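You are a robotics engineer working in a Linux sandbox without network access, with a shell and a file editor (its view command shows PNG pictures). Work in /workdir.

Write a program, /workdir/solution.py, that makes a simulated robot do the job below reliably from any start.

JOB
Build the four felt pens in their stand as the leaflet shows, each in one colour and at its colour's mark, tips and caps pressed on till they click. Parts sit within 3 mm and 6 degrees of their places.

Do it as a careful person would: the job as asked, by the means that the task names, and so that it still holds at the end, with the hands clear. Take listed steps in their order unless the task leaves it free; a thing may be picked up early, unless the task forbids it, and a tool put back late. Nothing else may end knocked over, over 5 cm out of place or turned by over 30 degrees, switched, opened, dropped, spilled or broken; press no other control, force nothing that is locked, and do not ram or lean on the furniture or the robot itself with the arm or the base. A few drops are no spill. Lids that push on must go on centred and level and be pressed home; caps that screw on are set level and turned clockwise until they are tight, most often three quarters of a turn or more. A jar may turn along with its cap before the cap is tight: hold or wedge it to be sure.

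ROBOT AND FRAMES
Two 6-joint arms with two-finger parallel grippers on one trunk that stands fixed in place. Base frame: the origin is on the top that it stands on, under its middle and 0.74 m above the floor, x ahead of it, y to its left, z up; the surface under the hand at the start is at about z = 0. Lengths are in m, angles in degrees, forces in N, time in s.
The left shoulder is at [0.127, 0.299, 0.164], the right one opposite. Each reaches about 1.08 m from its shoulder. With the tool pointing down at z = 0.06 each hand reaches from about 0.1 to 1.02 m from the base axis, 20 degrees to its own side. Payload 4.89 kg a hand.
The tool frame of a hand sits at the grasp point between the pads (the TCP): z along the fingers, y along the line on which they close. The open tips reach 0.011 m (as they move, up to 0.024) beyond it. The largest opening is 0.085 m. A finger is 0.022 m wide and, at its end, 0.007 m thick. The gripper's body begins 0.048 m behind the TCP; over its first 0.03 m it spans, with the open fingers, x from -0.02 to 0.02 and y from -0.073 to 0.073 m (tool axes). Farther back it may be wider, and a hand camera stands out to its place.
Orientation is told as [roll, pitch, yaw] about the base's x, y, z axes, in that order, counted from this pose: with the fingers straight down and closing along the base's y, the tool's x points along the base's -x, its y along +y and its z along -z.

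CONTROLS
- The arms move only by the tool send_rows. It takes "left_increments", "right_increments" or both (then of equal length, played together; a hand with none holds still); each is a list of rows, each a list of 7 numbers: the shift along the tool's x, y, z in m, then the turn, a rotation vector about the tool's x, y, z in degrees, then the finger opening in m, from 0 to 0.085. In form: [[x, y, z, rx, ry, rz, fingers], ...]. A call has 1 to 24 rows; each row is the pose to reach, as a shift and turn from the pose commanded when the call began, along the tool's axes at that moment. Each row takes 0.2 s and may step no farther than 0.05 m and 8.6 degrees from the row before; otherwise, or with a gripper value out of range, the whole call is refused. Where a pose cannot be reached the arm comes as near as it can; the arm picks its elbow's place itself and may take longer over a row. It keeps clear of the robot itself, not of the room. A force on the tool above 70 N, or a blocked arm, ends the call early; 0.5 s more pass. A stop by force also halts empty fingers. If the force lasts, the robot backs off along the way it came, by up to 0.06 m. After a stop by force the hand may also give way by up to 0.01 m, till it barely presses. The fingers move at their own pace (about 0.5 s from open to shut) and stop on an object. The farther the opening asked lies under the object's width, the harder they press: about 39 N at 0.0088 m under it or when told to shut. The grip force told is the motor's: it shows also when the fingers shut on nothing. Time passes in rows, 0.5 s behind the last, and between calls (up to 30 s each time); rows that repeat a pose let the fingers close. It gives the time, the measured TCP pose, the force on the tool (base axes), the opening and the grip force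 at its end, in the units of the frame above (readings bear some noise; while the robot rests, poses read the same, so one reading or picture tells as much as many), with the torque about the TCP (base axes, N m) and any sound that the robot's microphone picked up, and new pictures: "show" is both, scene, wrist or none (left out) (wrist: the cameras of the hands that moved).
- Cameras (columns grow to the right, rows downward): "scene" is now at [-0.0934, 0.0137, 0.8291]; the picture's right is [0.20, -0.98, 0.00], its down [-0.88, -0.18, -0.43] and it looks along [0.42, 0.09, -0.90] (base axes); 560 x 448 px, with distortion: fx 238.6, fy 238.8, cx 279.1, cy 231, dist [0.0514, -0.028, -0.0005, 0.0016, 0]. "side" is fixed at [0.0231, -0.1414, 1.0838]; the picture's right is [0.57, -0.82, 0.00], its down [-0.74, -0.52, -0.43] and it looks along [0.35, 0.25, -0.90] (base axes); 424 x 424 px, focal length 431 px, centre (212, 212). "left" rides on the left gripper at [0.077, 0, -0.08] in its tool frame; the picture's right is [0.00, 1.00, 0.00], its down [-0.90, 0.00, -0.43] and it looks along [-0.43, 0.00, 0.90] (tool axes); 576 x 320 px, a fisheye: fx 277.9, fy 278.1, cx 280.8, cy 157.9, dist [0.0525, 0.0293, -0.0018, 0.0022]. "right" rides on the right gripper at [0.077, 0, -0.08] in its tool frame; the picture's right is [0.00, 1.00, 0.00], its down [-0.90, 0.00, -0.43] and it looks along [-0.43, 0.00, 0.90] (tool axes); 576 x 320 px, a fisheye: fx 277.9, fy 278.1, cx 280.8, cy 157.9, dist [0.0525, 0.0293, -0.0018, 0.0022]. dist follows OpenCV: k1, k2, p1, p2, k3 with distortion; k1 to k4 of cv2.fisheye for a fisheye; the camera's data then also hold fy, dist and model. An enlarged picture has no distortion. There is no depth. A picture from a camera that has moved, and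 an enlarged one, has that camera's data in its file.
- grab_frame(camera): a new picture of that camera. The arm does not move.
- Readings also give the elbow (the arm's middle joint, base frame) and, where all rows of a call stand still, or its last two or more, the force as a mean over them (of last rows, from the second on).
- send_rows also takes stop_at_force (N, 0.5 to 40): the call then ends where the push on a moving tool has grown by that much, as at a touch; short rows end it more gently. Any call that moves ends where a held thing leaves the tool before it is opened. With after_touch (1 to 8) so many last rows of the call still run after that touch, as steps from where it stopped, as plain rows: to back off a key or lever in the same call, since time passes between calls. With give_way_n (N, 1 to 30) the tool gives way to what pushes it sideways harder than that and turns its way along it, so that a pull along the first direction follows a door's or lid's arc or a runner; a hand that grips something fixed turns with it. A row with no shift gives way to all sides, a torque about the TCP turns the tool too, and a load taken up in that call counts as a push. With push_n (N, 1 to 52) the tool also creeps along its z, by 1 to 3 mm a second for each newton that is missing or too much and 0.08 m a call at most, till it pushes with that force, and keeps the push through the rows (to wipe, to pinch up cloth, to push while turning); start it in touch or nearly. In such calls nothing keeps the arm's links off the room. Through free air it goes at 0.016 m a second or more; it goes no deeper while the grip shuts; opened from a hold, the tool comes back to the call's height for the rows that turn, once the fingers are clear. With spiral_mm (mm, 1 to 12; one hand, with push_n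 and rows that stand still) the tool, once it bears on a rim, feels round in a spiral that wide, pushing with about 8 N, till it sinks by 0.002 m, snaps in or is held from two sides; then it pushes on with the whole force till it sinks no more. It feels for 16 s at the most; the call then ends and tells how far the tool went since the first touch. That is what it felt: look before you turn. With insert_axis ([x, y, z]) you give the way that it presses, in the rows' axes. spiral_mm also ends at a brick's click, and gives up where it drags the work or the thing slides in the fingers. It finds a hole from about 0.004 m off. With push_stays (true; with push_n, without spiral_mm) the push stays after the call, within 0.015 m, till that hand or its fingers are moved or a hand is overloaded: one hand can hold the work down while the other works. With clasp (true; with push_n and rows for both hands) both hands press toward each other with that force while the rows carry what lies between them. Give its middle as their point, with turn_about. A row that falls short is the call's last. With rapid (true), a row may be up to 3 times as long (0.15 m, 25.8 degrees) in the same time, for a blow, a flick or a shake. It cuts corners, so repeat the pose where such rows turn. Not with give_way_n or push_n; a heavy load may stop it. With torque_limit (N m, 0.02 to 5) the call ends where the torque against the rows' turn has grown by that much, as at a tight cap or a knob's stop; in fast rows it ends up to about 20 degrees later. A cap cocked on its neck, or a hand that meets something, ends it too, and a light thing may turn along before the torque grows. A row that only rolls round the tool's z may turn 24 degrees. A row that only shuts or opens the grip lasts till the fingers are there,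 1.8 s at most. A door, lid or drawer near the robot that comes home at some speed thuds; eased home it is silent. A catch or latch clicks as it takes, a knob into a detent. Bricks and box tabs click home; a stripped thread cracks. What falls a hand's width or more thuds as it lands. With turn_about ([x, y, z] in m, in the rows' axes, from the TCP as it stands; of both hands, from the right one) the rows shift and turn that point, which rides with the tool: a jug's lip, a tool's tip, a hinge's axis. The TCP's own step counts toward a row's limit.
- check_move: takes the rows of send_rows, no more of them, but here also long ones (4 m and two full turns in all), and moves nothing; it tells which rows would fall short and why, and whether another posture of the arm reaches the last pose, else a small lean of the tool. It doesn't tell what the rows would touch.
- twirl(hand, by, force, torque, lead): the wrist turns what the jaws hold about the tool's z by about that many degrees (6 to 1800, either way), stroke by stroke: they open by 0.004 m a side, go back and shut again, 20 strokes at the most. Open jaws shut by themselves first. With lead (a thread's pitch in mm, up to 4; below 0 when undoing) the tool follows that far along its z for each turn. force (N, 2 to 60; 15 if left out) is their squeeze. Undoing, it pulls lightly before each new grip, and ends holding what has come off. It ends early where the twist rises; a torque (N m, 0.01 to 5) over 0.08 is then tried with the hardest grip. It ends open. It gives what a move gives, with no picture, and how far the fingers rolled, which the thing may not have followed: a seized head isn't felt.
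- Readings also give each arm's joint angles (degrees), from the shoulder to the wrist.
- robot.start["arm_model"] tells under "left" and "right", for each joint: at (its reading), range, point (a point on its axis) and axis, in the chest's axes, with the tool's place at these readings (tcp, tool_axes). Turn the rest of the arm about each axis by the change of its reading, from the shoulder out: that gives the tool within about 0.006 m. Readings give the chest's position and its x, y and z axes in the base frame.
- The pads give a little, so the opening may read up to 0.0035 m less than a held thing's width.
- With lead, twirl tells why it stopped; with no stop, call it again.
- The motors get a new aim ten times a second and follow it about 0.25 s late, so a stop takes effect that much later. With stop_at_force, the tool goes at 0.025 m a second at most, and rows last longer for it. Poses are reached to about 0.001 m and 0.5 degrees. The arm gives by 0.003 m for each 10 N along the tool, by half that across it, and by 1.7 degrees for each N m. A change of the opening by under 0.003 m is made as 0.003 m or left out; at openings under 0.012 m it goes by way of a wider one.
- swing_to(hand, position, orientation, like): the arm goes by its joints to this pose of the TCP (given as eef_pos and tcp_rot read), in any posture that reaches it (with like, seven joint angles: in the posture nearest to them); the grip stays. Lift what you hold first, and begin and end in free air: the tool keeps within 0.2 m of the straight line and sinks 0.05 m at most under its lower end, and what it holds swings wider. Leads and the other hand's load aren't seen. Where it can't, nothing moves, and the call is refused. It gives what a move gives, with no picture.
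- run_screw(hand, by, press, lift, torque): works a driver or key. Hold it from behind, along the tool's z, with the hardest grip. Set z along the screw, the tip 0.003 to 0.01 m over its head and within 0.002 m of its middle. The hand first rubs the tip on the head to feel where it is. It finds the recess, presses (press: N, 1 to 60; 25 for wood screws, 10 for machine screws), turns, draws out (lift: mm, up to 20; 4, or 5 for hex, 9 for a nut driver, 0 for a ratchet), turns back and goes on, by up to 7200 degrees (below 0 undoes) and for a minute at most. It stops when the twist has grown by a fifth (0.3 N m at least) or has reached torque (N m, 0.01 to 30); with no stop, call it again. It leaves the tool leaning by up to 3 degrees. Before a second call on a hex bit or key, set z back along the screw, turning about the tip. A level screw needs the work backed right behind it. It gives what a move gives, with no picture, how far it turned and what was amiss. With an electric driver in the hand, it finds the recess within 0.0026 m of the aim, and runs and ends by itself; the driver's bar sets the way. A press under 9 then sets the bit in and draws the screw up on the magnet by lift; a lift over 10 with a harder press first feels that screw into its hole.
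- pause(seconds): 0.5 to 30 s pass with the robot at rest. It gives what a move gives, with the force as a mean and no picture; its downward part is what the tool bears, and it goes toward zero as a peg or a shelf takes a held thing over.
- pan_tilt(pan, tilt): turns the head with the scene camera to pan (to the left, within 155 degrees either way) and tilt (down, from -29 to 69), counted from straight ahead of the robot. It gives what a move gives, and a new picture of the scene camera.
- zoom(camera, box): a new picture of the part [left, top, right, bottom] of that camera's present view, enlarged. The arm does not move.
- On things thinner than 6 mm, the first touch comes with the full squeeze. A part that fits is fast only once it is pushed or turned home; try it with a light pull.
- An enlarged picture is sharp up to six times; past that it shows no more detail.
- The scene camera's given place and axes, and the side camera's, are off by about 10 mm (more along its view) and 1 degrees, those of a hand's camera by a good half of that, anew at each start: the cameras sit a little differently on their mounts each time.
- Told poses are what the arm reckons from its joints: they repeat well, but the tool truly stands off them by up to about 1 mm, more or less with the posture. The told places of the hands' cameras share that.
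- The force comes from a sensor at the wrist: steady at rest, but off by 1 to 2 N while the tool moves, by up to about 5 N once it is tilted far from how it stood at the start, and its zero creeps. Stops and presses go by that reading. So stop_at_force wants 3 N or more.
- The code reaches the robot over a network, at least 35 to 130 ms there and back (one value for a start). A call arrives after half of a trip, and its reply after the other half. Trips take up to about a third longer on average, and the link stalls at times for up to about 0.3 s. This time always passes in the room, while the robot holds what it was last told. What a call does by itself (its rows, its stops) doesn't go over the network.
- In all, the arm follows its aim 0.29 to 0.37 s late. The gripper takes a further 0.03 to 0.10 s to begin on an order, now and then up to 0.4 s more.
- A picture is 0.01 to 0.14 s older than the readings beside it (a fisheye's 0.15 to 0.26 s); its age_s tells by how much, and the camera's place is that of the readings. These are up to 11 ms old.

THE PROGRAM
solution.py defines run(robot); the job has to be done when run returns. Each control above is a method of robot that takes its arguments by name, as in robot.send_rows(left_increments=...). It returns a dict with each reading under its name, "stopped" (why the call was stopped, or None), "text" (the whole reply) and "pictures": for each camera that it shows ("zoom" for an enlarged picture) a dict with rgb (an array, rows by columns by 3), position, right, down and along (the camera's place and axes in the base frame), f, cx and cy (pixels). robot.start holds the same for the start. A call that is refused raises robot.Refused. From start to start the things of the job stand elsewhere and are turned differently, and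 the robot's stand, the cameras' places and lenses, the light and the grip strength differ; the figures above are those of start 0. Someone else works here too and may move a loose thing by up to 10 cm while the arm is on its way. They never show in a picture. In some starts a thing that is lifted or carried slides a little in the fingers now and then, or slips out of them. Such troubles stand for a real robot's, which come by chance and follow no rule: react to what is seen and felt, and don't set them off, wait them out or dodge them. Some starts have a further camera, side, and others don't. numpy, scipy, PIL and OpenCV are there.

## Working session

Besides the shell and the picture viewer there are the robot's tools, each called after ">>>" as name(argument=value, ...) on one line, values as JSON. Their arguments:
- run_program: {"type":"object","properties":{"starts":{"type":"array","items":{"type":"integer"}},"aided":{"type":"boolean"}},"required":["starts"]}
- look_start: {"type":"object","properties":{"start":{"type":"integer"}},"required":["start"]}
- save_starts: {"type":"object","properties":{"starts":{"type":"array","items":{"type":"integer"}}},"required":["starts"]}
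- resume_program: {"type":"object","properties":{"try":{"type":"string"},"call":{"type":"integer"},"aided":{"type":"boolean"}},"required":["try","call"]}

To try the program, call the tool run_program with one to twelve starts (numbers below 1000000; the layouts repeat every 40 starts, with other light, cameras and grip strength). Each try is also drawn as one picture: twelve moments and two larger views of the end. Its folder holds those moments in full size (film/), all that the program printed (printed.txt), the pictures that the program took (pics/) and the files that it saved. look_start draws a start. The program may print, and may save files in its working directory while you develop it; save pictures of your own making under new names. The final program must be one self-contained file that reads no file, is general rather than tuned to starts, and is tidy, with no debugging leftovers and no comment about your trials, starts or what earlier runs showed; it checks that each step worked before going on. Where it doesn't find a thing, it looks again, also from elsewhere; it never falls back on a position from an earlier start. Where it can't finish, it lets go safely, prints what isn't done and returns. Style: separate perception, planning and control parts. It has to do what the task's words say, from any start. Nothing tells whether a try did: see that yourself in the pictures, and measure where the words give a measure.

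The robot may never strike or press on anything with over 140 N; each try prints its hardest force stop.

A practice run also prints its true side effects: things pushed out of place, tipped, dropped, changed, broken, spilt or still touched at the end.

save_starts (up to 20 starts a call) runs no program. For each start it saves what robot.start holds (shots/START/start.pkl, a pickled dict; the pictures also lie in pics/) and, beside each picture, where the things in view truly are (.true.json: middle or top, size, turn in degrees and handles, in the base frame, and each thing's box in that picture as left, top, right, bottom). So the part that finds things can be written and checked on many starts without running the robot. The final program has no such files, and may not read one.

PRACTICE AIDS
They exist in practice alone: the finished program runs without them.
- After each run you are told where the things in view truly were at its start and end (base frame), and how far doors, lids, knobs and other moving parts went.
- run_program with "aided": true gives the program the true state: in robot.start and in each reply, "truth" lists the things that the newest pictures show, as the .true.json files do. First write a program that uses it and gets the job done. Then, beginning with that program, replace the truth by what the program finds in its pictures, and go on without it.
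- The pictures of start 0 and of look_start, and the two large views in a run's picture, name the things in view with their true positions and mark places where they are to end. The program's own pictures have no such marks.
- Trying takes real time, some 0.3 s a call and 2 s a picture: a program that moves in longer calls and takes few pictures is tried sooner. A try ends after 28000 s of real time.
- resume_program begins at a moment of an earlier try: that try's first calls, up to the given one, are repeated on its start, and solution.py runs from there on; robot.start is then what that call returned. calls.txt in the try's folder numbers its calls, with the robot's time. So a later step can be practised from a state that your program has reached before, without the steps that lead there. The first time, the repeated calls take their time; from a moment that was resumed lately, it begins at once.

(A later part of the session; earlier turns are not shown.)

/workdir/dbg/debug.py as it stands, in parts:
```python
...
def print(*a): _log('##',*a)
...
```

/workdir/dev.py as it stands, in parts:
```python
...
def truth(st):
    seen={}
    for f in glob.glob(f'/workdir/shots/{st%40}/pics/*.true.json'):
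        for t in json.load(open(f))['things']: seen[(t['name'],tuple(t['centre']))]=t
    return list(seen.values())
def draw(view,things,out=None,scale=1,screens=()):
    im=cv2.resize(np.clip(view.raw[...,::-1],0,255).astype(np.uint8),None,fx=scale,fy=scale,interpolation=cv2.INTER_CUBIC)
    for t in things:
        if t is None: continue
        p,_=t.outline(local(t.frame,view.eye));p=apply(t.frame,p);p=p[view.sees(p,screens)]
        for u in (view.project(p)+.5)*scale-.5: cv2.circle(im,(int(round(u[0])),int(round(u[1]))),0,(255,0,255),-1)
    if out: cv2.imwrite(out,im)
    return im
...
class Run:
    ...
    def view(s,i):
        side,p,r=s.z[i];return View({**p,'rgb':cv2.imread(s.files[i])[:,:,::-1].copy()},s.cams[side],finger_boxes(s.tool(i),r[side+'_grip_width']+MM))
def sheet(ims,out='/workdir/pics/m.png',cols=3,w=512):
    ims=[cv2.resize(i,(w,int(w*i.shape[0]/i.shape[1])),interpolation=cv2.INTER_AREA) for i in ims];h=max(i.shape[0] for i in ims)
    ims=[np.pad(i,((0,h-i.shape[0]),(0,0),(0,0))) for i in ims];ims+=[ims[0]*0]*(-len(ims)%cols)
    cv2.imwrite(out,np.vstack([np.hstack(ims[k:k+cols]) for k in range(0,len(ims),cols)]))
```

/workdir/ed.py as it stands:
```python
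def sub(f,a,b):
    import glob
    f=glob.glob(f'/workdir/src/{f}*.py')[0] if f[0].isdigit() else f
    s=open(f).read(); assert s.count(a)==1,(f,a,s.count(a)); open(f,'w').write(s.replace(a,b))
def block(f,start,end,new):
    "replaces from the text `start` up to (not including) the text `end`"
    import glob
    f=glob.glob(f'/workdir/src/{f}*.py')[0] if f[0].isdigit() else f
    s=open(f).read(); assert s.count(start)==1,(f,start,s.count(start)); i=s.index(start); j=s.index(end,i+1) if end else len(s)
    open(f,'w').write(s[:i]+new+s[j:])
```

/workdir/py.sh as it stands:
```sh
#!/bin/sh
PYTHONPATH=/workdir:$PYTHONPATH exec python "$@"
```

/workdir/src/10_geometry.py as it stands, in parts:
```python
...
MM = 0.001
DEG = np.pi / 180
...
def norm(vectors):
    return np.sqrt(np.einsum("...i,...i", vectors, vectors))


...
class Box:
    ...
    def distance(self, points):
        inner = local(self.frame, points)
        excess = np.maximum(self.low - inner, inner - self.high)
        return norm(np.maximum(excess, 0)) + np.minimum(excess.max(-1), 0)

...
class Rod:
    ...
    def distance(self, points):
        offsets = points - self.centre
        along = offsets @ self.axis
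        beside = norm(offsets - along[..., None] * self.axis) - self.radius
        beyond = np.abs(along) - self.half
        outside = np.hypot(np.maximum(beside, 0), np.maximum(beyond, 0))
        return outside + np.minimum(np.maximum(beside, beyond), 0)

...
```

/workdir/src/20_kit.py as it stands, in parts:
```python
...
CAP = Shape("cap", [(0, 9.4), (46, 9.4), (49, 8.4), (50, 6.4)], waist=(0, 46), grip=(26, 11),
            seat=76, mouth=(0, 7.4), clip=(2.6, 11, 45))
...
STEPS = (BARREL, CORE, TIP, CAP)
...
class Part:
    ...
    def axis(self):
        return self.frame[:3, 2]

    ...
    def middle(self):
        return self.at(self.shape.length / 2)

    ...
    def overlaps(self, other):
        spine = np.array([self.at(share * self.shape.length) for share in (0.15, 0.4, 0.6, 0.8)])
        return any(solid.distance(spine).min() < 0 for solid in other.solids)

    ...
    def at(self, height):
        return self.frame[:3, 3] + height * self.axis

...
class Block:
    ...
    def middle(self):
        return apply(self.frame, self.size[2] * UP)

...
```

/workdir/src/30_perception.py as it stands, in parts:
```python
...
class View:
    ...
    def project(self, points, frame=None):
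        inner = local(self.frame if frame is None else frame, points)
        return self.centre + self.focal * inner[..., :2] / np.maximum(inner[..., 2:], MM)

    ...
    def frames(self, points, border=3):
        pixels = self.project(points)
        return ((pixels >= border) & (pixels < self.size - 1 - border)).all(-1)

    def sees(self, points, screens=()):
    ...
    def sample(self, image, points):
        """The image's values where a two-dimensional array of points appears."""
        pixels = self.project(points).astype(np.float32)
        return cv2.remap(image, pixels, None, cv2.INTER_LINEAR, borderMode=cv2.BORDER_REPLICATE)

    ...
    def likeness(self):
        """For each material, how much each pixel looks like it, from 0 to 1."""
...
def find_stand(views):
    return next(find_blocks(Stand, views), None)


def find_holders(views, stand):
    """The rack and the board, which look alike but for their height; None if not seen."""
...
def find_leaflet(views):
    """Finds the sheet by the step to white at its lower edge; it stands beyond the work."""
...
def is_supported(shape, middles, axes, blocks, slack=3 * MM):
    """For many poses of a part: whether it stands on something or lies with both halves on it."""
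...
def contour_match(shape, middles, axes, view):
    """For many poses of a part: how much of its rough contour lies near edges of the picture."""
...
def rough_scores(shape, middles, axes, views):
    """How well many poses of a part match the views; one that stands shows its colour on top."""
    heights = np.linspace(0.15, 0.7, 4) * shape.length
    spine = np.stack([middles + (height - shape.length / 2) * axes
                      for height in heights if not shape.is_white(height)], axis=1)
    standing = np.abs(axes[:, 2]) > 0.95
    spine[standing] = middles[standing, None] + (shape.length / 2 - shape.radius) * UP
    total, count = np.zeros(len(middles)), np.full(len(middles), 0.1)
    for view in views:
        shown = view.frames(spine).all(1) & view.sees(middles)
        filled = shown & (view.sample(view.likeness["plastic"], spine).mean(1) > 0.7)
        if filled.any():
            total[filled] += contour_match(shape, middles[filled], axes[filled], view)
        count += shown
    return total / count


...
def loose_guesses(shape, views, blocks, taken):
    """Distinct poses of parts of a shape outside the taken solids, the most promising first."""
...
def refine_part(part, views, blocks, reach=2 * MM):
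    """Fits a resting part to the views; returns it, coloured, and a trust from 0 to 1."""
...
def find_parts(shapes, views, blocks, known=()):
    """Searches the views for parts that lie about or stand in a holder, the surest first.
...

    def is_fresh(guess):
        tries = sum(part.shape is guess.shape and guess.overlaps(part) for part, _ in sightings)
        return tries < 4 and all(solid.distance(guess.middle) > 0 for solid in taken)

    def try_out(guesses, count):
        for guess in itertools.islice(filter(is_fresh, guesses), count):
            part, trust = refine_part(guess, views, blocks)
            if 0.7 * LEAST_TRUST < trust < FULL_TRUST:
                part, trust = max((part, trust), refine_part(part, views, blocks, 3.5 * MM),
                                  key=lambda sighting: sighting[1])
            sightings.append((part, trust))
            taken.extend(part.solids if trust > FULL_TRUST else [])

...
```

```bash
cd /workdir && cat src/50_control.py src/25_robot.py; cat exp/bench.py; cat dev.py
```

```text
# ======================================================================================
# Control
# ======================================================================================

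ROWS_PER_CALL = 20
FEELING_HEIGHT = 0.1  # fingers that go down below this height do so slowly, minding the force
TOUCH_FORCE, BUMP_FORCE, PRESS_FORCE = 4, 9, 52
ARM_GIVE = 0.3 * MM  # for each newton


class Setback(Exception):
    """A step did not go as planned, so the job has to look again and try anew."""


class Arm:
    """One arm: its readings, the pose it was last told, and the part in its fingers."""

    def __init__(self, robot, side):
        start = robot.start
        self.robot, self.side, self.reading = robot, side, start
        self.base = np.add(start["arm_model"][side]["point"][0], start["chest position"])
        picture = start["pictures"].get(side) or robot.grab_frame(camera=side)["pictures"][side]
        self.camera = HandCamera(picture)
        self.mount = inverse(self.frame) @ camera_frame(picture)
        self.aim, self.opening = self.frame, WIDE_OPEN
        self.load = None  # in the tool's frame
        self.clicks = 0

    @property
    def frame(self):
        turns = Rotation.from_euler("xyz", self.reading[self.side + "_tcp_rot"], degrees=True)
        return pose(turns.as_matrix() @ FINGERS_DOWN, self.reading[self.side + "_eef_pos"])

    @property
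    def force(self):
        return np.array(self.reading[self.side + "_force"])

    @property
    def width(self):
        return self.reading[self.side + "_grip_width"]

    def call(self, control, **arguments):
        try:
            reply = getattr(self.robot, control)(**arguments)
        except self.robot.Refused as refusal:
            raise Setback(f"a call was refused ({refusal})") from refusal
        self.reading = {**self.reading, **reply}
        self.clicks += any(sound in reply["text"] for sound in ("snap", "click"))
        return reply

    def rows(self, frames):
        """The argument that tells these tool frames, counted from the pose told last."""
        rows, last = [], np.zeros(3)
        for frame in frames:
            change = inverse(self.aim) @ frame
            spin = turn_vector(change[:3, :3])
            last = min(spin, spin - 2 * np.pi * unit(spin), key=lambda each: norm(each - last))
            rows.append([float(value) for value in (*change[:3, 3], *last / DEG, self.opening)])
        return {self.side + "_increments": rows}

    def can_follow(self, frames):
        picks = np.unique(np.linspace(0, len(frames) - 1, 24).round().astype(int))
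        try:
            reply = self.robot.check_move(**self.rows([frames[k] for k in picks]))
        except self.robot.Refused:
            return False
        return "fall short" not in reply["text"]

    def follow(self, frames, **options):
        """Moves through tool frames; tells whether it came to the end."""
        for first in range(0, len(frames), ROWS_PER_CALL):
            batch = frames[first:first + ROWS_PER_CALL]
            reply = self.call("send_rows", **self.rows(batch), **options)
            if reply["stopped"] or "out of reach" in reply["text"]:
                self.settle()
                return False
            self.aim = batch[-1]
        return True

    def settle(self):
        """Lets the arm come to rest and counts further moves from where it then is."""
        self.call("pause", seconds=0.5)
        self.aim = self.frame

    def feel(self, goal, force=TOUCH_FORCE, pace=2.5 * MM):
        """Goes slowly in a straight line; tells whether it came there without a touch."""
        return self.follow(straight(self.aim, goal, pace), stop_at_force=force)

    def sound_out(self, frame, force):
        """Goes down on what is expected at a frame; returns how much higher it is met."""
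        if self.feel(shifted(frame, 3 * MM * UP), force, 6 * MM):
            self.feel(shifted(frame, -5 * MM * UP), force, 1.5 * MM)
        return self.frame[2, 3] - frame[2, 3]

    def rise(self, height):
        """Goes straight up, at first slowly."""
        clear = shifted(self.aim, min(height, 0.02) * UP)
        rows = straight(self.aim, clear, 8 * MM) + straight(clear, shifted(self.aim, height * UP))
        if not self.follow(rows):
            raise Setback("the hand was stopped on its way up")

    def set_fingers(self, opening):
        self.opening = opening
        self.follow([self.aim] * 2)

    def grip(self, width):
        """Shuts the fingers on a thing of about this width, meeting it gently."""
        for opening in (*np.arange(width - 2 * MM, self.opening - 3 * MM, 3.5 * MM)[2::-1], 0):
            self.set_fingers(opening)

    def travel(self, space, frames, opening, height):
        """Goes to a height over the first frame that it can get to; returns its number, or None."""
        openings = self.width, self.width if opening is None else opening
        for number, frame in enumerate(frames):
            goal = shifted(frame, height * UP)
            for rows in space.routes(self.aim, goal, openings, self.load):
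                if self.can_follow(rows + straight(rows[-1], frame)):
                    self.opening = self.opening if opening is None else opening
                    self.arrive(rows, goal)
                    return number
        return None

    def arrive(self, rows, goal):
        """Follows a route and goes down to its goal, near the table slowly."""
        slow = min(FEELING_HEIGHT - lowest_fingertip(goal), rows[-1][2, 3] - goal[2, 3])
        above = shifted(goal, slow * UP) if slow > MM else goal
        if not (self.follow(rows + straight(rows[-1], above))
                and (above is goal or self.feel(goal, BUMP_FORCE, 7 * MM))):
            raise Setback("the hand was stopped on its way")

    def look(self, points):
        """An enlarged picture of these points."""
        self.settle()
        box = self.camera.box_around(local(self.aim @ self.mount @ self.camera.correction, points))
        picture = self.call("zoom", camera=self.side, box=box)["pictures"]["zoom"]
        return View(picture, self.camera, finger_boxes(self.aim, self.width + MM))

    def press(self, floor, unloaded):
        """Pushes down step by step till a click is heard, and takes the push off again.

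        It gives up at the greatest force or when the TCP has come down to `floor`. `unloaded`
        is the upward force that is read while the hand touches nothing.
        """
        start, clicks = self.frame, self.clicks

        def step(height):
            drift = np.clip((self.frame - start)[:3, 3] * [1, 1, 0], -MM, MM)
            self.follow([shifted(self.aim, height * UP - 0.5 * drift)] * 2)
            return self.force[2] - unloaded

        for _ in range(30):
            push = step(-1.5 * MM)
            if self.clicks > clicks or push > PRESS_FORCE or self.frame[2, 3] < floor:
                break
        for _ in range(12):
            if push > 0.7:
                push = step(np.clip(push * ARM_GIVE, 0.5 * MM, 4 * MM))


# ======================================================================================
# Model of the robot
# ======================================================================================

FINGERS_DOWN = np.diag([-1.0, 1.0, -1.0])
WIDE_OPEN = 85 * MM
PAD_HALF_WIDTH = 11 * MM
CAMERA_PLACE = np.array([77, 0, -80]) * MM
CAMERA_GAZE = 12 * DEG  # from the tool's z to the middle of what the fingers leave in view
NEAREST_WALLS = np.array([0.6, 0.64])  # the walls ahead and to the left are at least this far


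def fixtures(walls):
    """The head's mast on its foot, the walls ahead and to the left, and the shelf ahead."""
    x, y = walls
    mast = [([-0.15, -0.025, 0], [0.015, 0.025, 1]), ([-0.15, -0.06, 0.7], [-0.01, 0.06, 1]),
            ([-0.04, -0.028, 0.08], [0.075, 0.028, 0.108])]
    room = [([x, -2, 0], [1, 2, 1]), ([-1, y, 0], [1, 2, 1]), ([x - 0.42, -2, 0.645], [1, 2, 1])]
    return [Rod(0 * UP, 0.08 * UP, 0.049)] + [Box(np.eye(4), *corners) for corners in mast + room]


def fingertip(opening):
    """How far the fingers reach beyond the TCP."""
    return (24.2 - 13 * ramp(opening, 12 * MM, WIDE_OPEN) ** 2.2) * MM


def finger_boxes(frame, opening):
    """The pads and their backs, then the links behind them."""
    inner, tip = opening / 2 / MM, fingertip(opening) / MM
    sections = [(11, inner, inner + 7, tip, -14), (11, inner + 7, inner + 13.5, tip - 6.5, -14),
                (14, inner + 2, inner + 22, -4, -14), (18, inner, inner + 32, -14, -32),
                (20, 0, min(inner + 45, 75), -32, -48)]
    return [Box(frame, *np.array([[-x, sign * near, front], [x, sign * far, back]]) * MM)
            for x, near, far, front, back in sections for sign in (-1, 1)]


@lru_cache(maxsize=None)
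def hand_skin(opening):
    """Points on the hand in the tool's frame, each with the room it needs around it."""
    fingers = finger_boxes(np.eye(4), opening)
    body = [Box(np.eye(4), np.array(low) * MM, np.array(high) * MM) for low, high in (
        ([-20, -73, -100], [20, 73, -48]), ([-56, -25, -120], [-30, 25, -82]),
        ([65, -22, -117], [100, 22, -82]), ([30, -22, -120], [65, 22, -100]))]
    sections = (fingers[:4], 3.7, 0), (fingers[4:], 9, 3), (body, 13, 6)
    groups = [(box.skin(spacing * MM), room * MM)
              for boxes, spacing, room in sections for box in boxes]
    groups.append((Rod(-0.1 * UP, -0.2 * UP, 0.038).spine(0.02), 0.045))
    return (np.vstack([points for points, _ in groups]),
            np.concatenate([np.full(len(points), room) for points, room in groups]))


class Posture:
    """How an arm stands, by six numbers that change as smoothly as its joints do.

    They are: the azimuth of the arm's plane, the wrist's reach in it, the TCP's height, the
    tool's pitch in that plane, its splay out of it and its roll.
    """

    UPPER_ARM, FOREARM, WRIST_LINK, HAND, OFFSET = 0.425, 0.392, 0.1, 0.242, 0.134

    def __init__(self, base, values):
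        self.base, self.values = base, values
        azimuth, self.reach, height, self.pitch, self.splay, self.roll = values
        self.out, across = heading(azimuth), heading(azimuth + np.pi / 2)
        self.inward = -np.sign(base[1]) * across
        self.link = np.cos(self.pitch) * self.out + np.sin(self.pitch) * UP
        z = np.cos(self.splay) * np.cross(across, self.link) + np.sin(self.splay) * across
        x = -turn(self.roll * z) @ self.link
        self.wrist = base + self.reach * self.out + self.OFFSET * self.inward
        self.wrist[2] = height - self.HAND * z[2]
        self.frame = pose(np.c_[x, np.cross(z, x), z], self.wrist + self.HAND * z)
        self.cuff = self.wrist - self.WRIST_LINK * self.link - self.OFFSET * self.inward
        self.span = norm(self.cuff - base)

    @classmethod
    def holding(cls, base, frame):
        x, z = frame[:3, 0], frame[:3, 2]
        wrist = frame[:3, 3] - cls.HAND * z - base
        reach = np.sqrt(max(norm(wrist[:2]) ** 2 - cls.OFFSET ** 2, 0))
        azimuth = bearing(wrist) + np.sign(base[1]) * np.arctan2(cls.OFFSET, reach)
        across = heading(azimuth + np.pi / 2)
        link = unit(np.cross(z, across))
        return cls(base, np.array([azimuth, reach, frame[2, 3],
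                                   np.arctan2(z @ heading(azimuth), -z[2]), np.arcsin(z @ across),
                                   np.arctan2(np.cross(x, link) @ z, -x @ link)]))

    @cached_property
    def upper_rods(self):
        """The column, shoulder, upper arm and forearm."""
        line = unit(self.cuff - self.base)
        along = (self.UPPER_ARM ** 2 - self.FOREARM ** 2 + self.span ** 2) / (2 * self.span)
        above = np.cross(line, np.cross(UP, self.out))
        elbow = self.base + along * line + np.sqrt(max(self.UPPER_ARM ** 2 - along ** 2, 0)) * above
        beside = self.OFFSET * self.inward
        return [Rod(self.base * [1, 1, 0], self.base + 0.06 * UP, 0.075),
                Rod(self.base, self.base + 0.2 * self.inward, 0.06),
                Rod(self.base + beside, elbow + beside, 0.05), Rod(elbow, self.cuff, 0.04)]

    @cached_property
    def wrist_rods(self):
        return [Rod(self.cuff - 0.055 * self.inward, self.cuff + self.OFFSET * self.inward, 0.04),
                Rod(self.wrist - 0.155 * self.link, self.wrist, 0.04),
                Rod(*apply(self.frame, [-0.3 * UP, -0.1 * UP]), 0.04)]

    @cached_property
    def wrist_points(self):
        return np.vstack([rod.spine(0.025) for rod in self.wrist_rods])

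    @cached_property
    def ease(self):
        """How far the arm is from its limits and from touching itself, roughly in m."""
        points, rooms = (values[::-5] for values in hand_skin(WIDE_OPEN))
        hand = apply(self.frame, points)
        return min(self.span - 0.155, 0.805 - self.span, self.reach - 0.118,
                   0.2 * (171 * DEG - abs(self.roll)), 0.2 * (65 * DEG - abs(self.splay)),
                   *((rod.distance(hand) - rooms).min() - gap
                     for rod, gap in zip(self.upper_rods, (0, 0, 0.047, 0.005))),
                   *(rod.distance(self.wrist_points).min() - 0.055 for rod in self.upper_rods[:3]))

    @property
    def solids(self):
        """The space that the other arm has to keep out of."""
        column, *links = self.upper_rods
        hand = Rod(*apply(self.frame, [-0.13 * UP, 0.03 * UP]), 0.1)
        return [column] + [Rod(rod.centre - (rod.half + 0.02) * rod.axis,
                               rod.centre + (rod.half + 0.02) * rod.axis, rod.radius + 0.012)
                           for rod in (*links, *self.wrist_rods, hand)]


"survey benchmark: bench.py RUN..."
from dev import *
for run in sys.argv[1:]:
    R=Run(run);V=[R.view(i) for i in range(8)];t0=time.time()
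    stand=find_stand(V);B=[stand,*find_holders(V,stand)];lf=find_leaflet(V)
    T=truth(int(run.split('start')[1]));out=[];ims=[]
    for W,sg in ((V[:4],1),(V[4:],-1)):
        for p,t in find_parts(STEPS,W,B,stand.prints+(lf.solids if lf else [])):
            if p.middle[1]*sg<-.06: continue
            d=min(norm(p.middle-x['centre']) for x in T if p.shape.name in x['name'])
            out.append((STEPS.index(p.shape),f"{'' if d<.003 else '?' if d<.012 else '!'}{p.colour[::2][:2]}{'^' if p.upright else ''}{t*100:.0f}"))
    print(run,f'{time.time()-t0:.0f}s',*[STEPS[k].name[:3]+': '+' '.join(o for i,o in out if i==k) for k in range(4)],flush=True)
import glob,json,pickle,sys,time,types
import numpy as np,cv2
S=types.ModuleType('S');sys.modules['S']=S
for f in sorted(glob.glob('/workdir/src/*.py')): exec(compile(open(f).read(),f,'exec'),S.__dict__)
globals().update({k:v for k,v in S.__dict__.items() if not k.startswith('__')})
np.set_printoptions(precision=1,suppress=True,linewidth=170)
def pic(f):
    p=json.load(open(f.replace('.png','.json')));p['rgb']=cv2.imread(f)[:,:,::-1].copy();return p
def zooms(run): return sorted(glob.glob(f'/workdir/runs/{run}/pics/*zoom.png'),key=lambda f:int(f.split('/')[-1].split('_')[0]))
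def truth(st):
    seen={}
    for f in glob.glob(f'/workdir/shots/{st%40}/pics/*.true.json'):
        for t in json.load(open(f))['things']: seen[(t['name'],tuple(t['centre']))]=t
    return list(seen.values())
def draw(view,things,out=None,scale=1,screens=()):
    im=cv2.resize(np.clip(view.raw[...,::-1],0,255).astype(np.uint8),None,fx=scale,fy=scale,interpolation=cv2.INTER_CUBIC)
    for t in things:
        if t is None: continue
        p,_=t.outline(local(t.frame,view.eye));p=apply(t.frame,p);p=p[view.sees(p,screens)]
        for u in (view.project(p)+.5)*scale-.5: cv2.circle(im,(int(round(u[0])),int(round(u[1]))),0,(255,0,255),-1)
    if out: cv2.imwrite(out,im)
    return im
import re
class Run:
    "views of a logged run under its calibration"
    def __init__(s,name):
        s.name=name;s.start,s.rec=pickle.load(open(f'/workdir/runs/{name}/rec.pkl','rb'));s.files=zooms(name)
        s.cams={k:HandCamera(s.start['pictures'][k]) for k in('left','right')};s.z=[];last={}
        for n,kw,r in s.rec:
            if isinstance(r,str): continue
            if n=='zoom': s.z.append((kw['camera'],r['pictures']['zoom'],last))
            elif 't' in r: last=r
        L=[l for l in open(f'/workdir/runs/{name}/log.txt') if ' calib ' in l and 'None' not in l]
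        for l in L:
            side=s.z[int(l.split()[2][1:])][0]
            _,t,r=[np.array(x.split(),float) for x in re.findall(r'\[(.*?)\]',l)];s.cams[side].correction=pose(turn(r*DEG),t*MM)
        s.o=int(' walls ' in open(f'/workdir/runs/{name}/log.txt').read())
        for k,c in s.cams.items(): c.set_balance([s.view(i) for i in range(s.o,8+s.o) if s.z[i][0]==k])
    def tool(s,i):
        side,p,r=s.z[i];return pose(Rotation.from_euler('xyz',r[side+'_tcp_rot'],degrees=True).as_matrix()@FINGERS_DOWN,r[side+'_eef_pos'])
    def view(s,i):
        side,p,r=s.z[i];return View({**p,'rgb':cv2.imread(s.files[i])[:,:,::-1].copy()},s.cams[side],finger_boxes(s.tool(i),r[side+'_grip_width']+MM))
def sheet(ims,out='/workdir/pics/m.png',cols=3,w=512):
    ims=[cv2.resize(i,(w,int(w*i.shape[0]/i.shape[1])),interpolation=cv2.INTER_AREA) for i in ims];h=max(i.shape[0] for i in ims)
    ims=[np.pad(i,((0,h-i.shape[0]),(0,0),(0,0))) for i in ims];ims+=[ims[0]*0]*(-len(ims)%cols)
    cv2.imwrite(out,np.vstack([np.hstack(ims[k:k+cols]) for k in range(0,len(ims),cols)]))
```

```bash
cd /workdir && sed -i 's/for i in range(8)\]/for i in range(R.o,R.o+8)]/' exp/bench.py && ls runs | grep -E '^02[1-6]' | tr '\n' ' '; ls shots | tr '\n' ' '; echo; (./py.sh exp/bench.py 026_start44 026_start41 026_start46 026_start49 026_start51 025_start3 025_start13 024_start8 > /tmp/a.txt 2>&1 & ./py.sh exp/bench.py 026_start55 026_start56 026_start58 025_start45 025_start57 024_start2 024_start19; wait; cat /tmp/a.txt)
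```

```text
021_start0 021_start1 021_start10 021_start11 021_start12 021_start14 021_start16 021_start3 021_start4 021_start5 021_start6 021_start7 022_start10 022_start12 022_start13 022_start14 022_start15 022_start16 022_start17 022_start18 022_start6 022_start7 022_start8 022_start9 023_start19 023_start2 023_start20 023_start21 023_start22 023_start23 023_start24 023_start25 023_start26 023_start27 023_start28 023_start8 024_start19 024_start2 024_start20 024_start21 024_start22 024_start24 024_start25 024_start27 024_start29 024_start8 025_start13 025_start21 025_start24 025_start29 025_start3 025_start44 025_start45 025_start57 026_start41 026_start44 026_start46 026_start49 026_start51 026_start55 026_start56 026_start58 0 1 10 11 12 13 14 15 16 17 18 19 2 3 4 5 6 7 8 9 
026_start55 35s bar: bu^78 ge^72 ba^69 rd^67 ink: rd^87 ge^82 ba^81 bu^74 !ba^49 tip: ge91 ba84 rd81 bu^71 !rd53 cap: rd95 !bu95 ba90 ge^89
026_start56 31s bar: bu^79 rd^79 ge^77 ba^68 ink: ge^86 ba^85 bu^84 rd^82 tip: bu96 ba^87 rd^84 ge82 !ba49 cap: !bu91 ge83 rd^81
026_start58 35s bar: bu^72 ge^71 ba^64 rd^61 ink: ge^83 rd^81 bu^80 ba^72 tip: rd92 ge^83 bu^77 ba^75 cap: rd91 !bu85 ge81 ba81
025_start45 30s bar: rd^76 bu^76 ge^73 ba^63 ink: ge^87 rd^84 bu^84 ba^83 tip: rd93 ge80 bu^77 ba76 cap: !bu93 rd88 ge86 ba81
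025_start57 42s bar: bu^79 ge^77 ba^74 rd^63 ink: ge^89 ba^86 rd^80 bu^62 tip: rd94 ge83 ba82 bu81 cap: !bu94 ba^89 rd82 ?ge74 !bu51
024_start2 36s bar: bu^90 rd^84 ge^81 ba^72 ink: ba^89 bu^89 ge^84 rd^81 tip: ge88 ba88 rd88 bu86 !bu68 cap: !bu90 rd83 ba^82 ge82
024_start19 37s bar: rd^72 bu^67 ge^62 ba^54 ink: bu^80 ba^80 ge^78 rd^74 tip: rd86 ba85 ge^83 bu77 cap: !bu91 ge^90 rd85 ba73
026_start44 40s bar: !rd^74 rd^69 bu^58 ge^51 ba^48 ink: bu^72 ge^65 rd^64 ba^59 !ba^52 tip: !ba46 ba^82 bu82 rd^82 ge^82 !bu49 cap: rd96 !bu95 ge85 ba78
026_start41 30s bar: rd^70 ba^69 bu^69 ge^67 ink: ge^86 ba^83 bu^80 rd^78 !ba^49 tip: rd^88 ba85 ge84 bu^76 !ba48 cap: !bu97 ge93 rd83 ba79
026_start46 33s bar: bu^89 rd^76 ba^71 ge^71 ink: ba^85 bu^85 ge^84 rd^82 tip: rd92 ba85 ge81 bu^78 !ba53 cap: rd93 !bu91 ge88 ba^82
026_start49 41s bar: bu^83 ba^72 rd^72 ge^71 ink: ba^88 ge^88 bu^86 rd^79 !ba52 tip: ge88 ba85 bu84 rd83 cap: rd86 rd96 ge^90 !bu82 ba82
026_start51 43s bar: bu^80 ge^75 rd^71 ba^71 ink: ge^88 bu^84 rd^83 ba^82 tip: bu88 ba87 rd^80 ge76 cap: !bu94 ge89 ?rd81 ba80
025_start3 31s bar: rd^82 bu^81 ba^79 ge^73 ink: ba^86 ge^86 rd^84 bu^83 tip: bu87 rd84 ge82 ?ba57 cap: rd89 !bu89 ge^84 ba74
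025_start13 43s bar: rd^75 ba^73 ge^71 bu^68 ink: bu^85 rd^84 ba^82 ge^82 tip: rd90 ba89 ge85 bu^79 cap: rd88 ge83 !bu81 ba80
024_start8 32s bar: ba^74 ge^72 bu^71 rd^66 ink: bu^86 ge^84 rd^82 ba^80 !ba^66 !ba^49 tip: rd90 bu89 !ge^86 !ba^77 !ba46 cap: bu97 ge92 rd90 ba88
```

```bash
cd /workdir && cat > exp/h2.py <<'EOF'
from dev import *
R=Run('026_start44');V=[R.view(z) for z in range(1,9)];stand=find_stand(V);B=[stand,*find_holders(V,stand)];lf=find_leaflet(V)
print([b.middle*1e3 for b in B])
r=find_parts(STEPS,V[:4],B,stand.prints+lf.solids)
for p,t in r: print(p,p.middle*1e3,p.axis,round(t,2))
print([(x['name'],np.array(x['centre'])*1e3) for x in truth(4) if 'barrel' in x['name']])
sheet([draw(v,[p for p,t in r]) for v in V[:4]],cols=2,w=576)
R=Run('026_start56');V=[R.view(z) for z in range(1,9)];stand=find_stand(V);B=[stand,*find_holders(V,stand)];lf=find_leaflet(V)
p=np.array([398,-267,18])*MM;W=V[4:]
print([(x['name'],np.array(x['centre'])*1e3) for x in truth(16) if 'cap' in x['name'] or 'tip' in x['name']])
for n,g in enumerate(itertools.islice(loose_guesses(CAP,W,B,stand.prints+lf.solids),60)):
    if norm(g.middle-p)<.025: q,t=refine_part(g,W,B);print('   ',n,(g.middle-p)*1e3,round(np.arcsin(g.axis[2])/DEG),rough_scores(CAP,g.middle[None],g.axis[None],W)*100,round(t,2),(q.middle-p)*1e3)
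EOF
./py.sh exp/h2.py
```

```text
[array([212.8,   1.9,  29.2]), array([253. , 332.7,  22.5]), array([ 265.1, -205.9,   15.4])]
red cap [359.3 -88.6   9.3] [1.  0.1 0. ] 0.9
green cap [ 320.2 -180.    25.6] [ 0.7  0.7 -0. ] 0.88
red barrel [136.2 -15.1  47.2] [-0.  0.  1.] 0.74
black tip [ 232.8 -179.    25.8] [0. 0. 1.] 0.74
blue tip [ 185.6 -150.6    6.8] [-0.3 -1.  -0. ] 0.73
blue ink core [216.3 310.3  38.7] [0. 0. 1.] 0.72
red barrel [299.3 410.2  47.7] [ 0. -0.  1.] 0.69
green ink core [226.4 365.2  38.9] [0. 0. 1.] 0.65
red ink core [206.1 255.2  38.5] [0. 0. 1.] 0.64
black ink core [236.1 420.5  39.2] [0. 0. 1.] 0.59
blue barrel [289.7 354.6  48.1] [-0. -0.  1.] 0.58
green barrel [278.8 299.1  48.7] [0. 0. 1.] 0.51
blue tip [ 191.  -149.    20.6] [-0.2 -0.6 -0.8] 0.5
black barrel [268.9 244.6  48.2] [ 0. -0.  1.] 0.48
black tip [310.7  52.   19.7] [ 0.1 -0.6  0.7] 0.46
[('felt pen barrel', array([280., 301.,  48.])), ('felt pen barrel', array([300., 411.,  48.])), ('felt pen barrel', array([270., 246.,  48.])), ('felt pen barrel', array([290., 356.,  48.]))]
[('felt pen tip', array([ 268., -379.,    7.])), ('felt pen cap', array([ 325., -238.,   25.])), ('felt pen tip', array([ 283., -283.,   27.])), ('felt pen cap', array([ 348., -171.,   41.])), ('felt pen tip', array([ 283., -227.,   27.])), ('felt pen cap', array([ 397., -267.,   18.])), ('felt pen tip', array([ 206., -173.,    7.]))]
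    12 [ 4.1 -5.7 -8.6] 0 [52.1] 0.39 [ 3.9 -5.9 -9.9]
    17 [ 4.1 -5.7 -8.6] 0 [49.1] 0.43 [ 3.8 -6.2 -7.1]
    21 [-11.9 -13.7   3.2] 32 [41.9] 0.26 [-11.3 -13.8   3.1]
```

View /workdir/pics/m.png

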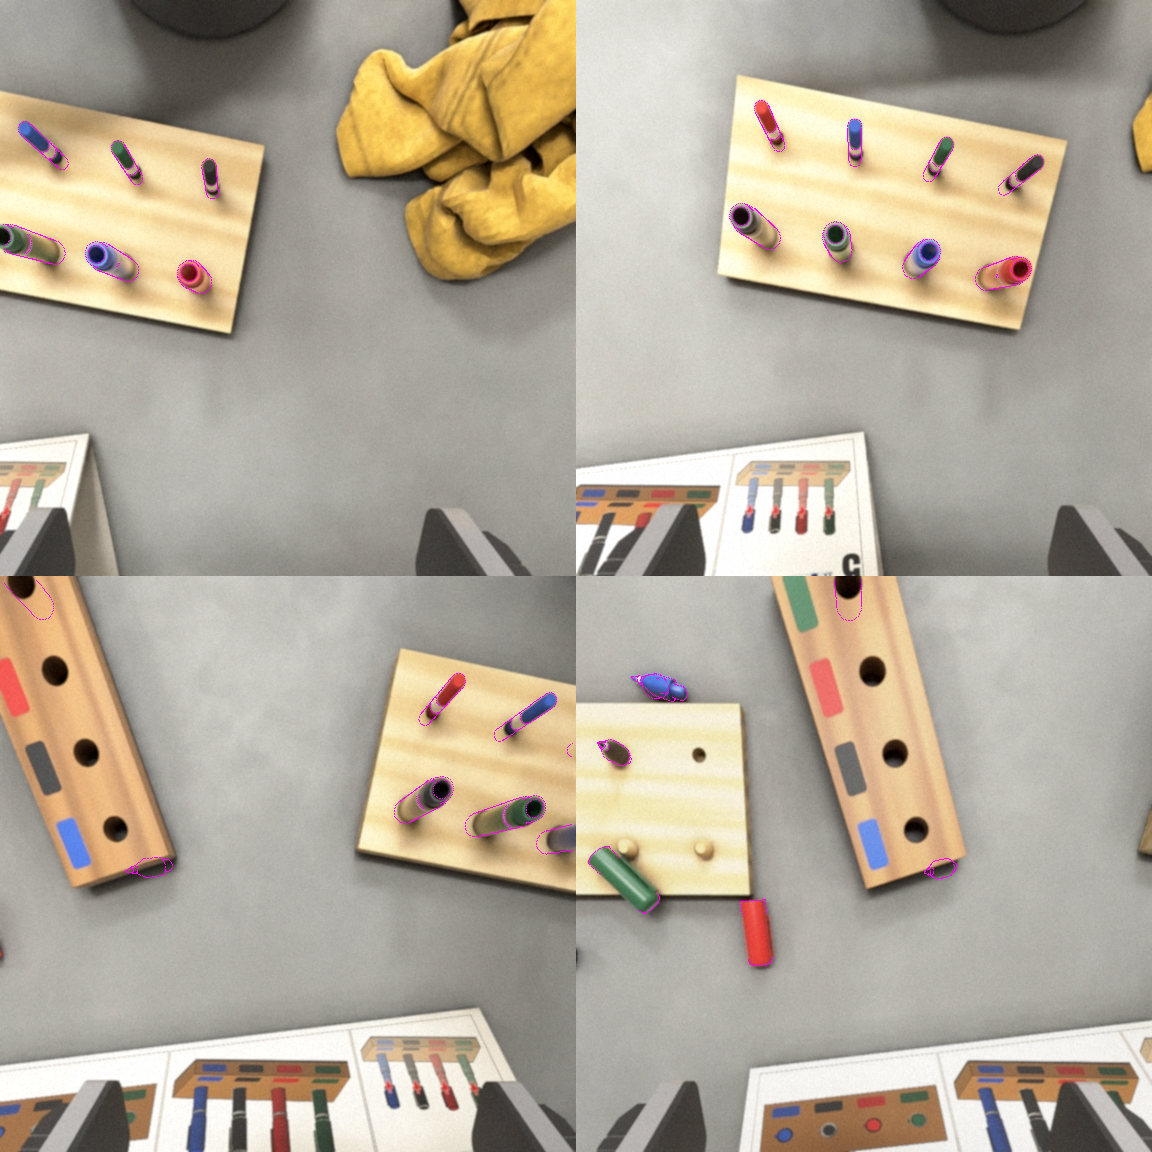

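```bash
cd /workdir && cat > /tmp/e1.py <<'EOF'
from ed import *
sub('30', '''    def is_fresh(guess):
        tries = sum(part.shape is guess.shape and guess.overlaps(part) for part, _ in sightings)
        return tries < 4 and all(solid.distance(guess.middle) > 0 for solid in taken)
''', '''    def is_worth_trying(guess):
        tries = sum(part.shape is guess.shape and guess.overlaps(part) for part, _ in sightings)
        return (tries < 4 and all(solid.distance(guess.middle) > 0 for solid in taken)
                and any(view.frames(np.array([guess.at(0), guess.top])).all() for view in views))
''')
sub('30','filter(is_fresh, guesses)','filter(is_worth_trying, guesses)')
EOF
./py.sh /tmp/e1.py; cat > exp/h2.py <<'EOF'
from dev import *
R=Run('026_start56');V=[R.view(z) for z in range(508,516)];stand=find_stand(V);B=[stand,*find_holders(V,stand)];lf=find_leaflet(V)
p=np.array([398,-267,18])*MM
q=[q for q,t in find_parts([CAP],V[:4],B,stand.prints+lf.solids) if norm(q.middle-p)<.01][0]
V=[R.view(z) for z in range(1,9)];stand=find_stand(V);B=[stand,*find_holders(V,stand)];W=V[4:]
print(q.middle*1e3,q.axis,refine_part(q,W,B)[1],is_supported(CAP,q.middle[None],q.axis[None],B))
ims=[]
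for v in W:
    sp=np.array([q.at(h*CAP.length) for h in np.linspace(.15,.7,4)])
    print(v.frames(sp),v.sees(q.middle[None]),v.sample(v.likeness['plastic'],sp[None]),contour_match(CAP,q.middle[None],q.axis[None],v)*100)
    if v.frames(sp).all():
        c=tuple(map(float,v.project(q.middle[None])[0]))
        ims+=[cv2.resize(cv2.getRectSubPix(i,(120,120),c),(300,300),interpolation=cv2.INTER_CUBIC) for i in (draw(v,[q]),cv2.cvtColor((v.likeness['plastic']*255).astype(np.uint8),cv2.COLOR_GRAY2BGR))]
sheet(ims,cols=4,w=260)
EOF
./py.sh exp/h2.py
```

```text
[ 397.8 -267.1   17.1] [ 0.8  0.5 -0.4] 0.7924138387428463 [ True]
[ True  True  True  True] [ True] [[0.9 0.4 0.4 0.5]] [62.5]
[ True  True  True  True] [ True] [[1. 1. 1. 1.]] [67.5]
[ True  True  True  True] [ True] [[1. 1. 1. 1.]] [70.1]
[False False False False] [False] [[0.6 0.5 0.  0. ]] [11.]
```

View /workdir/pics/m.png

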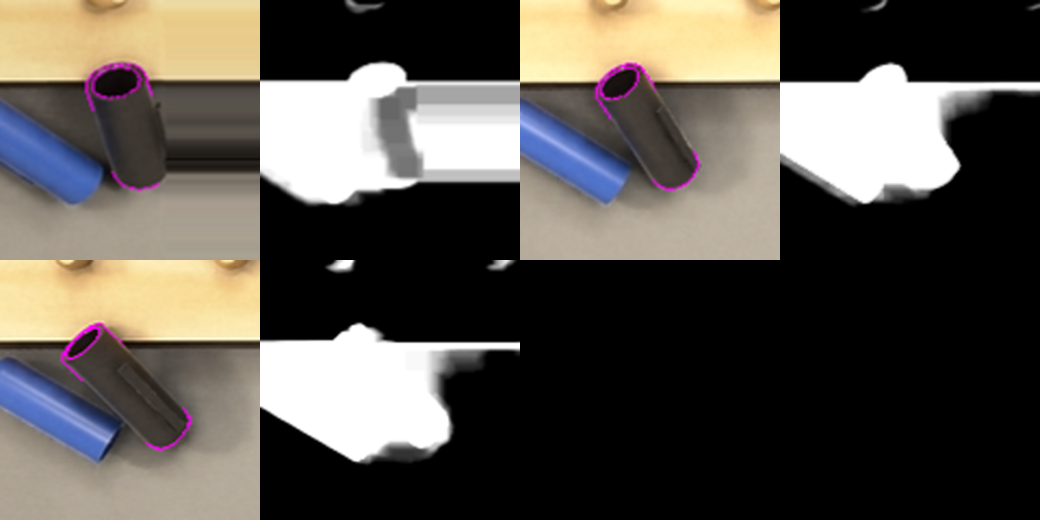

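```bash
cd /workdir && cat > /tmp/e1.py <<'EOF'
from ed import *
sub('30','spine).mean(1) > 0.7)','spine).mean(1) > 0.45)')
EOF
./py.sh /tmp/e1.py; (./py.sh exp/bench.py 026_start44 026_start56 026_start41 022_start10 022_start14 022_start15 022_start16 022_start17 021_start11 022_start7 021_start5 > /tmp/a.txt 2>&1 & ./py.sh exp/hard.py; ./py.sh exp/bench.py 022_start12 022_start18 021_start0 024_start8 025_start3 021_start4; wait; cat /tmp/a.txt)
```

```text
0 6s [('black cap', array([-0.2, -0.1, -0.9]), -23, 0.77)] weak: []
1 1s [('black cap', array([-0.1, -0.3, -0.6]), -23, 0.82)] weak: []
2 12s [('green ink core', array([-0.2, -0.5, -0.4]), -89, 0.71)] weak: [('green cap', 0.57)]
3 9s [('blue ink core', array([ 1. , -0.4, -0.8]), -89, 0.72)] weak: []
4 22s [('green ink core', array([ 0.6,  0.1, -0.5]), 7, 0.8), ('black tip', array([  5. , -11.3, -11.5]), 52, 0.6)] weak: [('black tip', 0.6), ('black tip', 0.52), ('blue tip', 0.49)]
5 20s [('red barrel', array([-0.7,  1.2, -0.2]), 90, 0.61)] weak: []
6 16s [('black barrel', array([0.4, 0.6, 0. ]), 90, 0.68)] weak: [('red tip', 0.57)]
7 31s [('black ink core', array([-0. , -0.9,  0.7]), 0, 0.66)] weak: [('blue tip', 0.49)]
022_start12 44s bar: rd^72 bu^69 ge^68 ba^63 ink: ba^87 rd^80 !ge^77 !bu^73 !ba64 tip: rd89 ba^80 ge75 bu^72 cap: ge88 ba^85 rd81 bu^79
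022_start18 34s bar: bu^78 ge^73 ba^68 rd^63 ink: bu^84 ge^83 rd^83 ba^81 tip: rd88 ge^76 bu^70 ba^68 cap: rd87 !bu84 ba79 ge77
021_start0 33s bar: bu^85 rd^82 ba^81 ge^76 ink: ge^89 bu^86 ba^85 rd^84 !ba45 !ba^52 tip: !ba48 ba87 rd85 bu84 ge84 cap: rd98 !bu90 rd86 ge86 ba81
024_start8 32s bar: ba^74 ge^72 bu^71 rd^66 ink: bu^86 ge^84 rd^82 ba^80 !ba^66 !ba^49 tip: rd90 bu89 !ge^86 !ba^77 !ba46 cap: bu97 ge92 rd90 ba88
025_start3 35s bar: rd^82 bu^81 ba^79 ge^73 ink: ba^86 ge^86 rd^84 bu^83 tip: bu87 rd84 ge82 ?ba57 cap: rd89 !bu89 ge^84 ba74
021_start4 41s bar: ba^75 rd^74 ge^73 bu^71 ink: rd^83 ba^83 bu^83 ge^80 !ba55 !ba45 tip: !ba55 bu86 ba^84 ge^82 rd^79 cap: ge92 !bu91 rd86 ba86
026_start44 41s bar: rd^69 bu^58 ge^51 ba^48 ink: bu^72 ge^65 rd^64 ba^59 !ba^52 tip: !ba46 ba^82 bu82 rd^82 ge^82 !bu49 cap: rd96 !bu95 ge85 ba78
026_start56 41s bar: bu^79 rd^79 ge^77 ba^68 ink: ge^86 ba^85 bu^84 rd^82 tip: bu96 ba^87 rd^84 ge82 cap: !bu91 ge83 rd^81 ba80
026_start41 37s bar: rd^70 ba^69 bu^69 ge^67 ink: ge^86 ba^83 bu^80 rd^78 !ba^49 tip: rd^88 ba85 ge84 bu^76 !ba48 cap: !bu97 ge93 rd83 ba79
022_start10 33s bar: bu^79 rd^77 ge^75 ba^72 ink: ge^86 bu^85 ba^83 rd^82 tip: rd87 bu81 ge77 ba^71 cap: rd85 ge85 ?ba84 !bu73
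022_start14 47s bar: rd^79 bu^74 ge^73 ba^70 ink: ge^85 rd^84 bu^84 ba^83 tip: rd85 ba^84 bu83 ge81 !rd57 cap: !bu92 ge86 rd76 ba73
022_start15 31s bar: bu^86 ge^80 rd^76 ba^72 ink: ba^86 rd^85 ge^84 bu^76 tip: ge89 ba81 rd75 bu^74 !rd48 cap: rd96 !bu95 ge^84 ba84
022_start16 32s bar: ba^73 ge^72 bu^71 rd^64 ink: ge^86 rd^85 bu^84 ba^78 tip: ge88 bu85 rd^78 ba^76 cap: rd^86 !bu85 ba79 ge74
022_start17 31s bar: bu^71 rd^67 ba^63 ge^62 ink: ba^70 rd^67 ge^65 bu^55 !ba^50 tip: rd93 ge82 ba82 bu80 cap: rd95 !bu89 ba^85 ?ge81
021_start11 33s bar: bu^73 ba^69 ge^67 rd^57 ink: ge^83 rd^78 bu^77 ba^70 tip: bu88 ba87 rd^83 ge79 cap: !bu95 ge84 rd82 ba82
022_start7 31s bar: ge^73 ba^71 rd^68 bu^60 ink: bu^84 rd^80 ge^74 ba^71 !ba^56 tip: ge91 rd88 bu88 ba70 cap: rd^90 ba^86 ge81 !bu76
021_start5 31s bar: ge^71 rd^70 bu^69 ba^65 ink: rd^85 ge^84 bu^81 ba^79 !ba^59 tip: rd89 bu^82 ge81 ba77 !ba46 cap: !bu95 rd92 ge87 ba86
```

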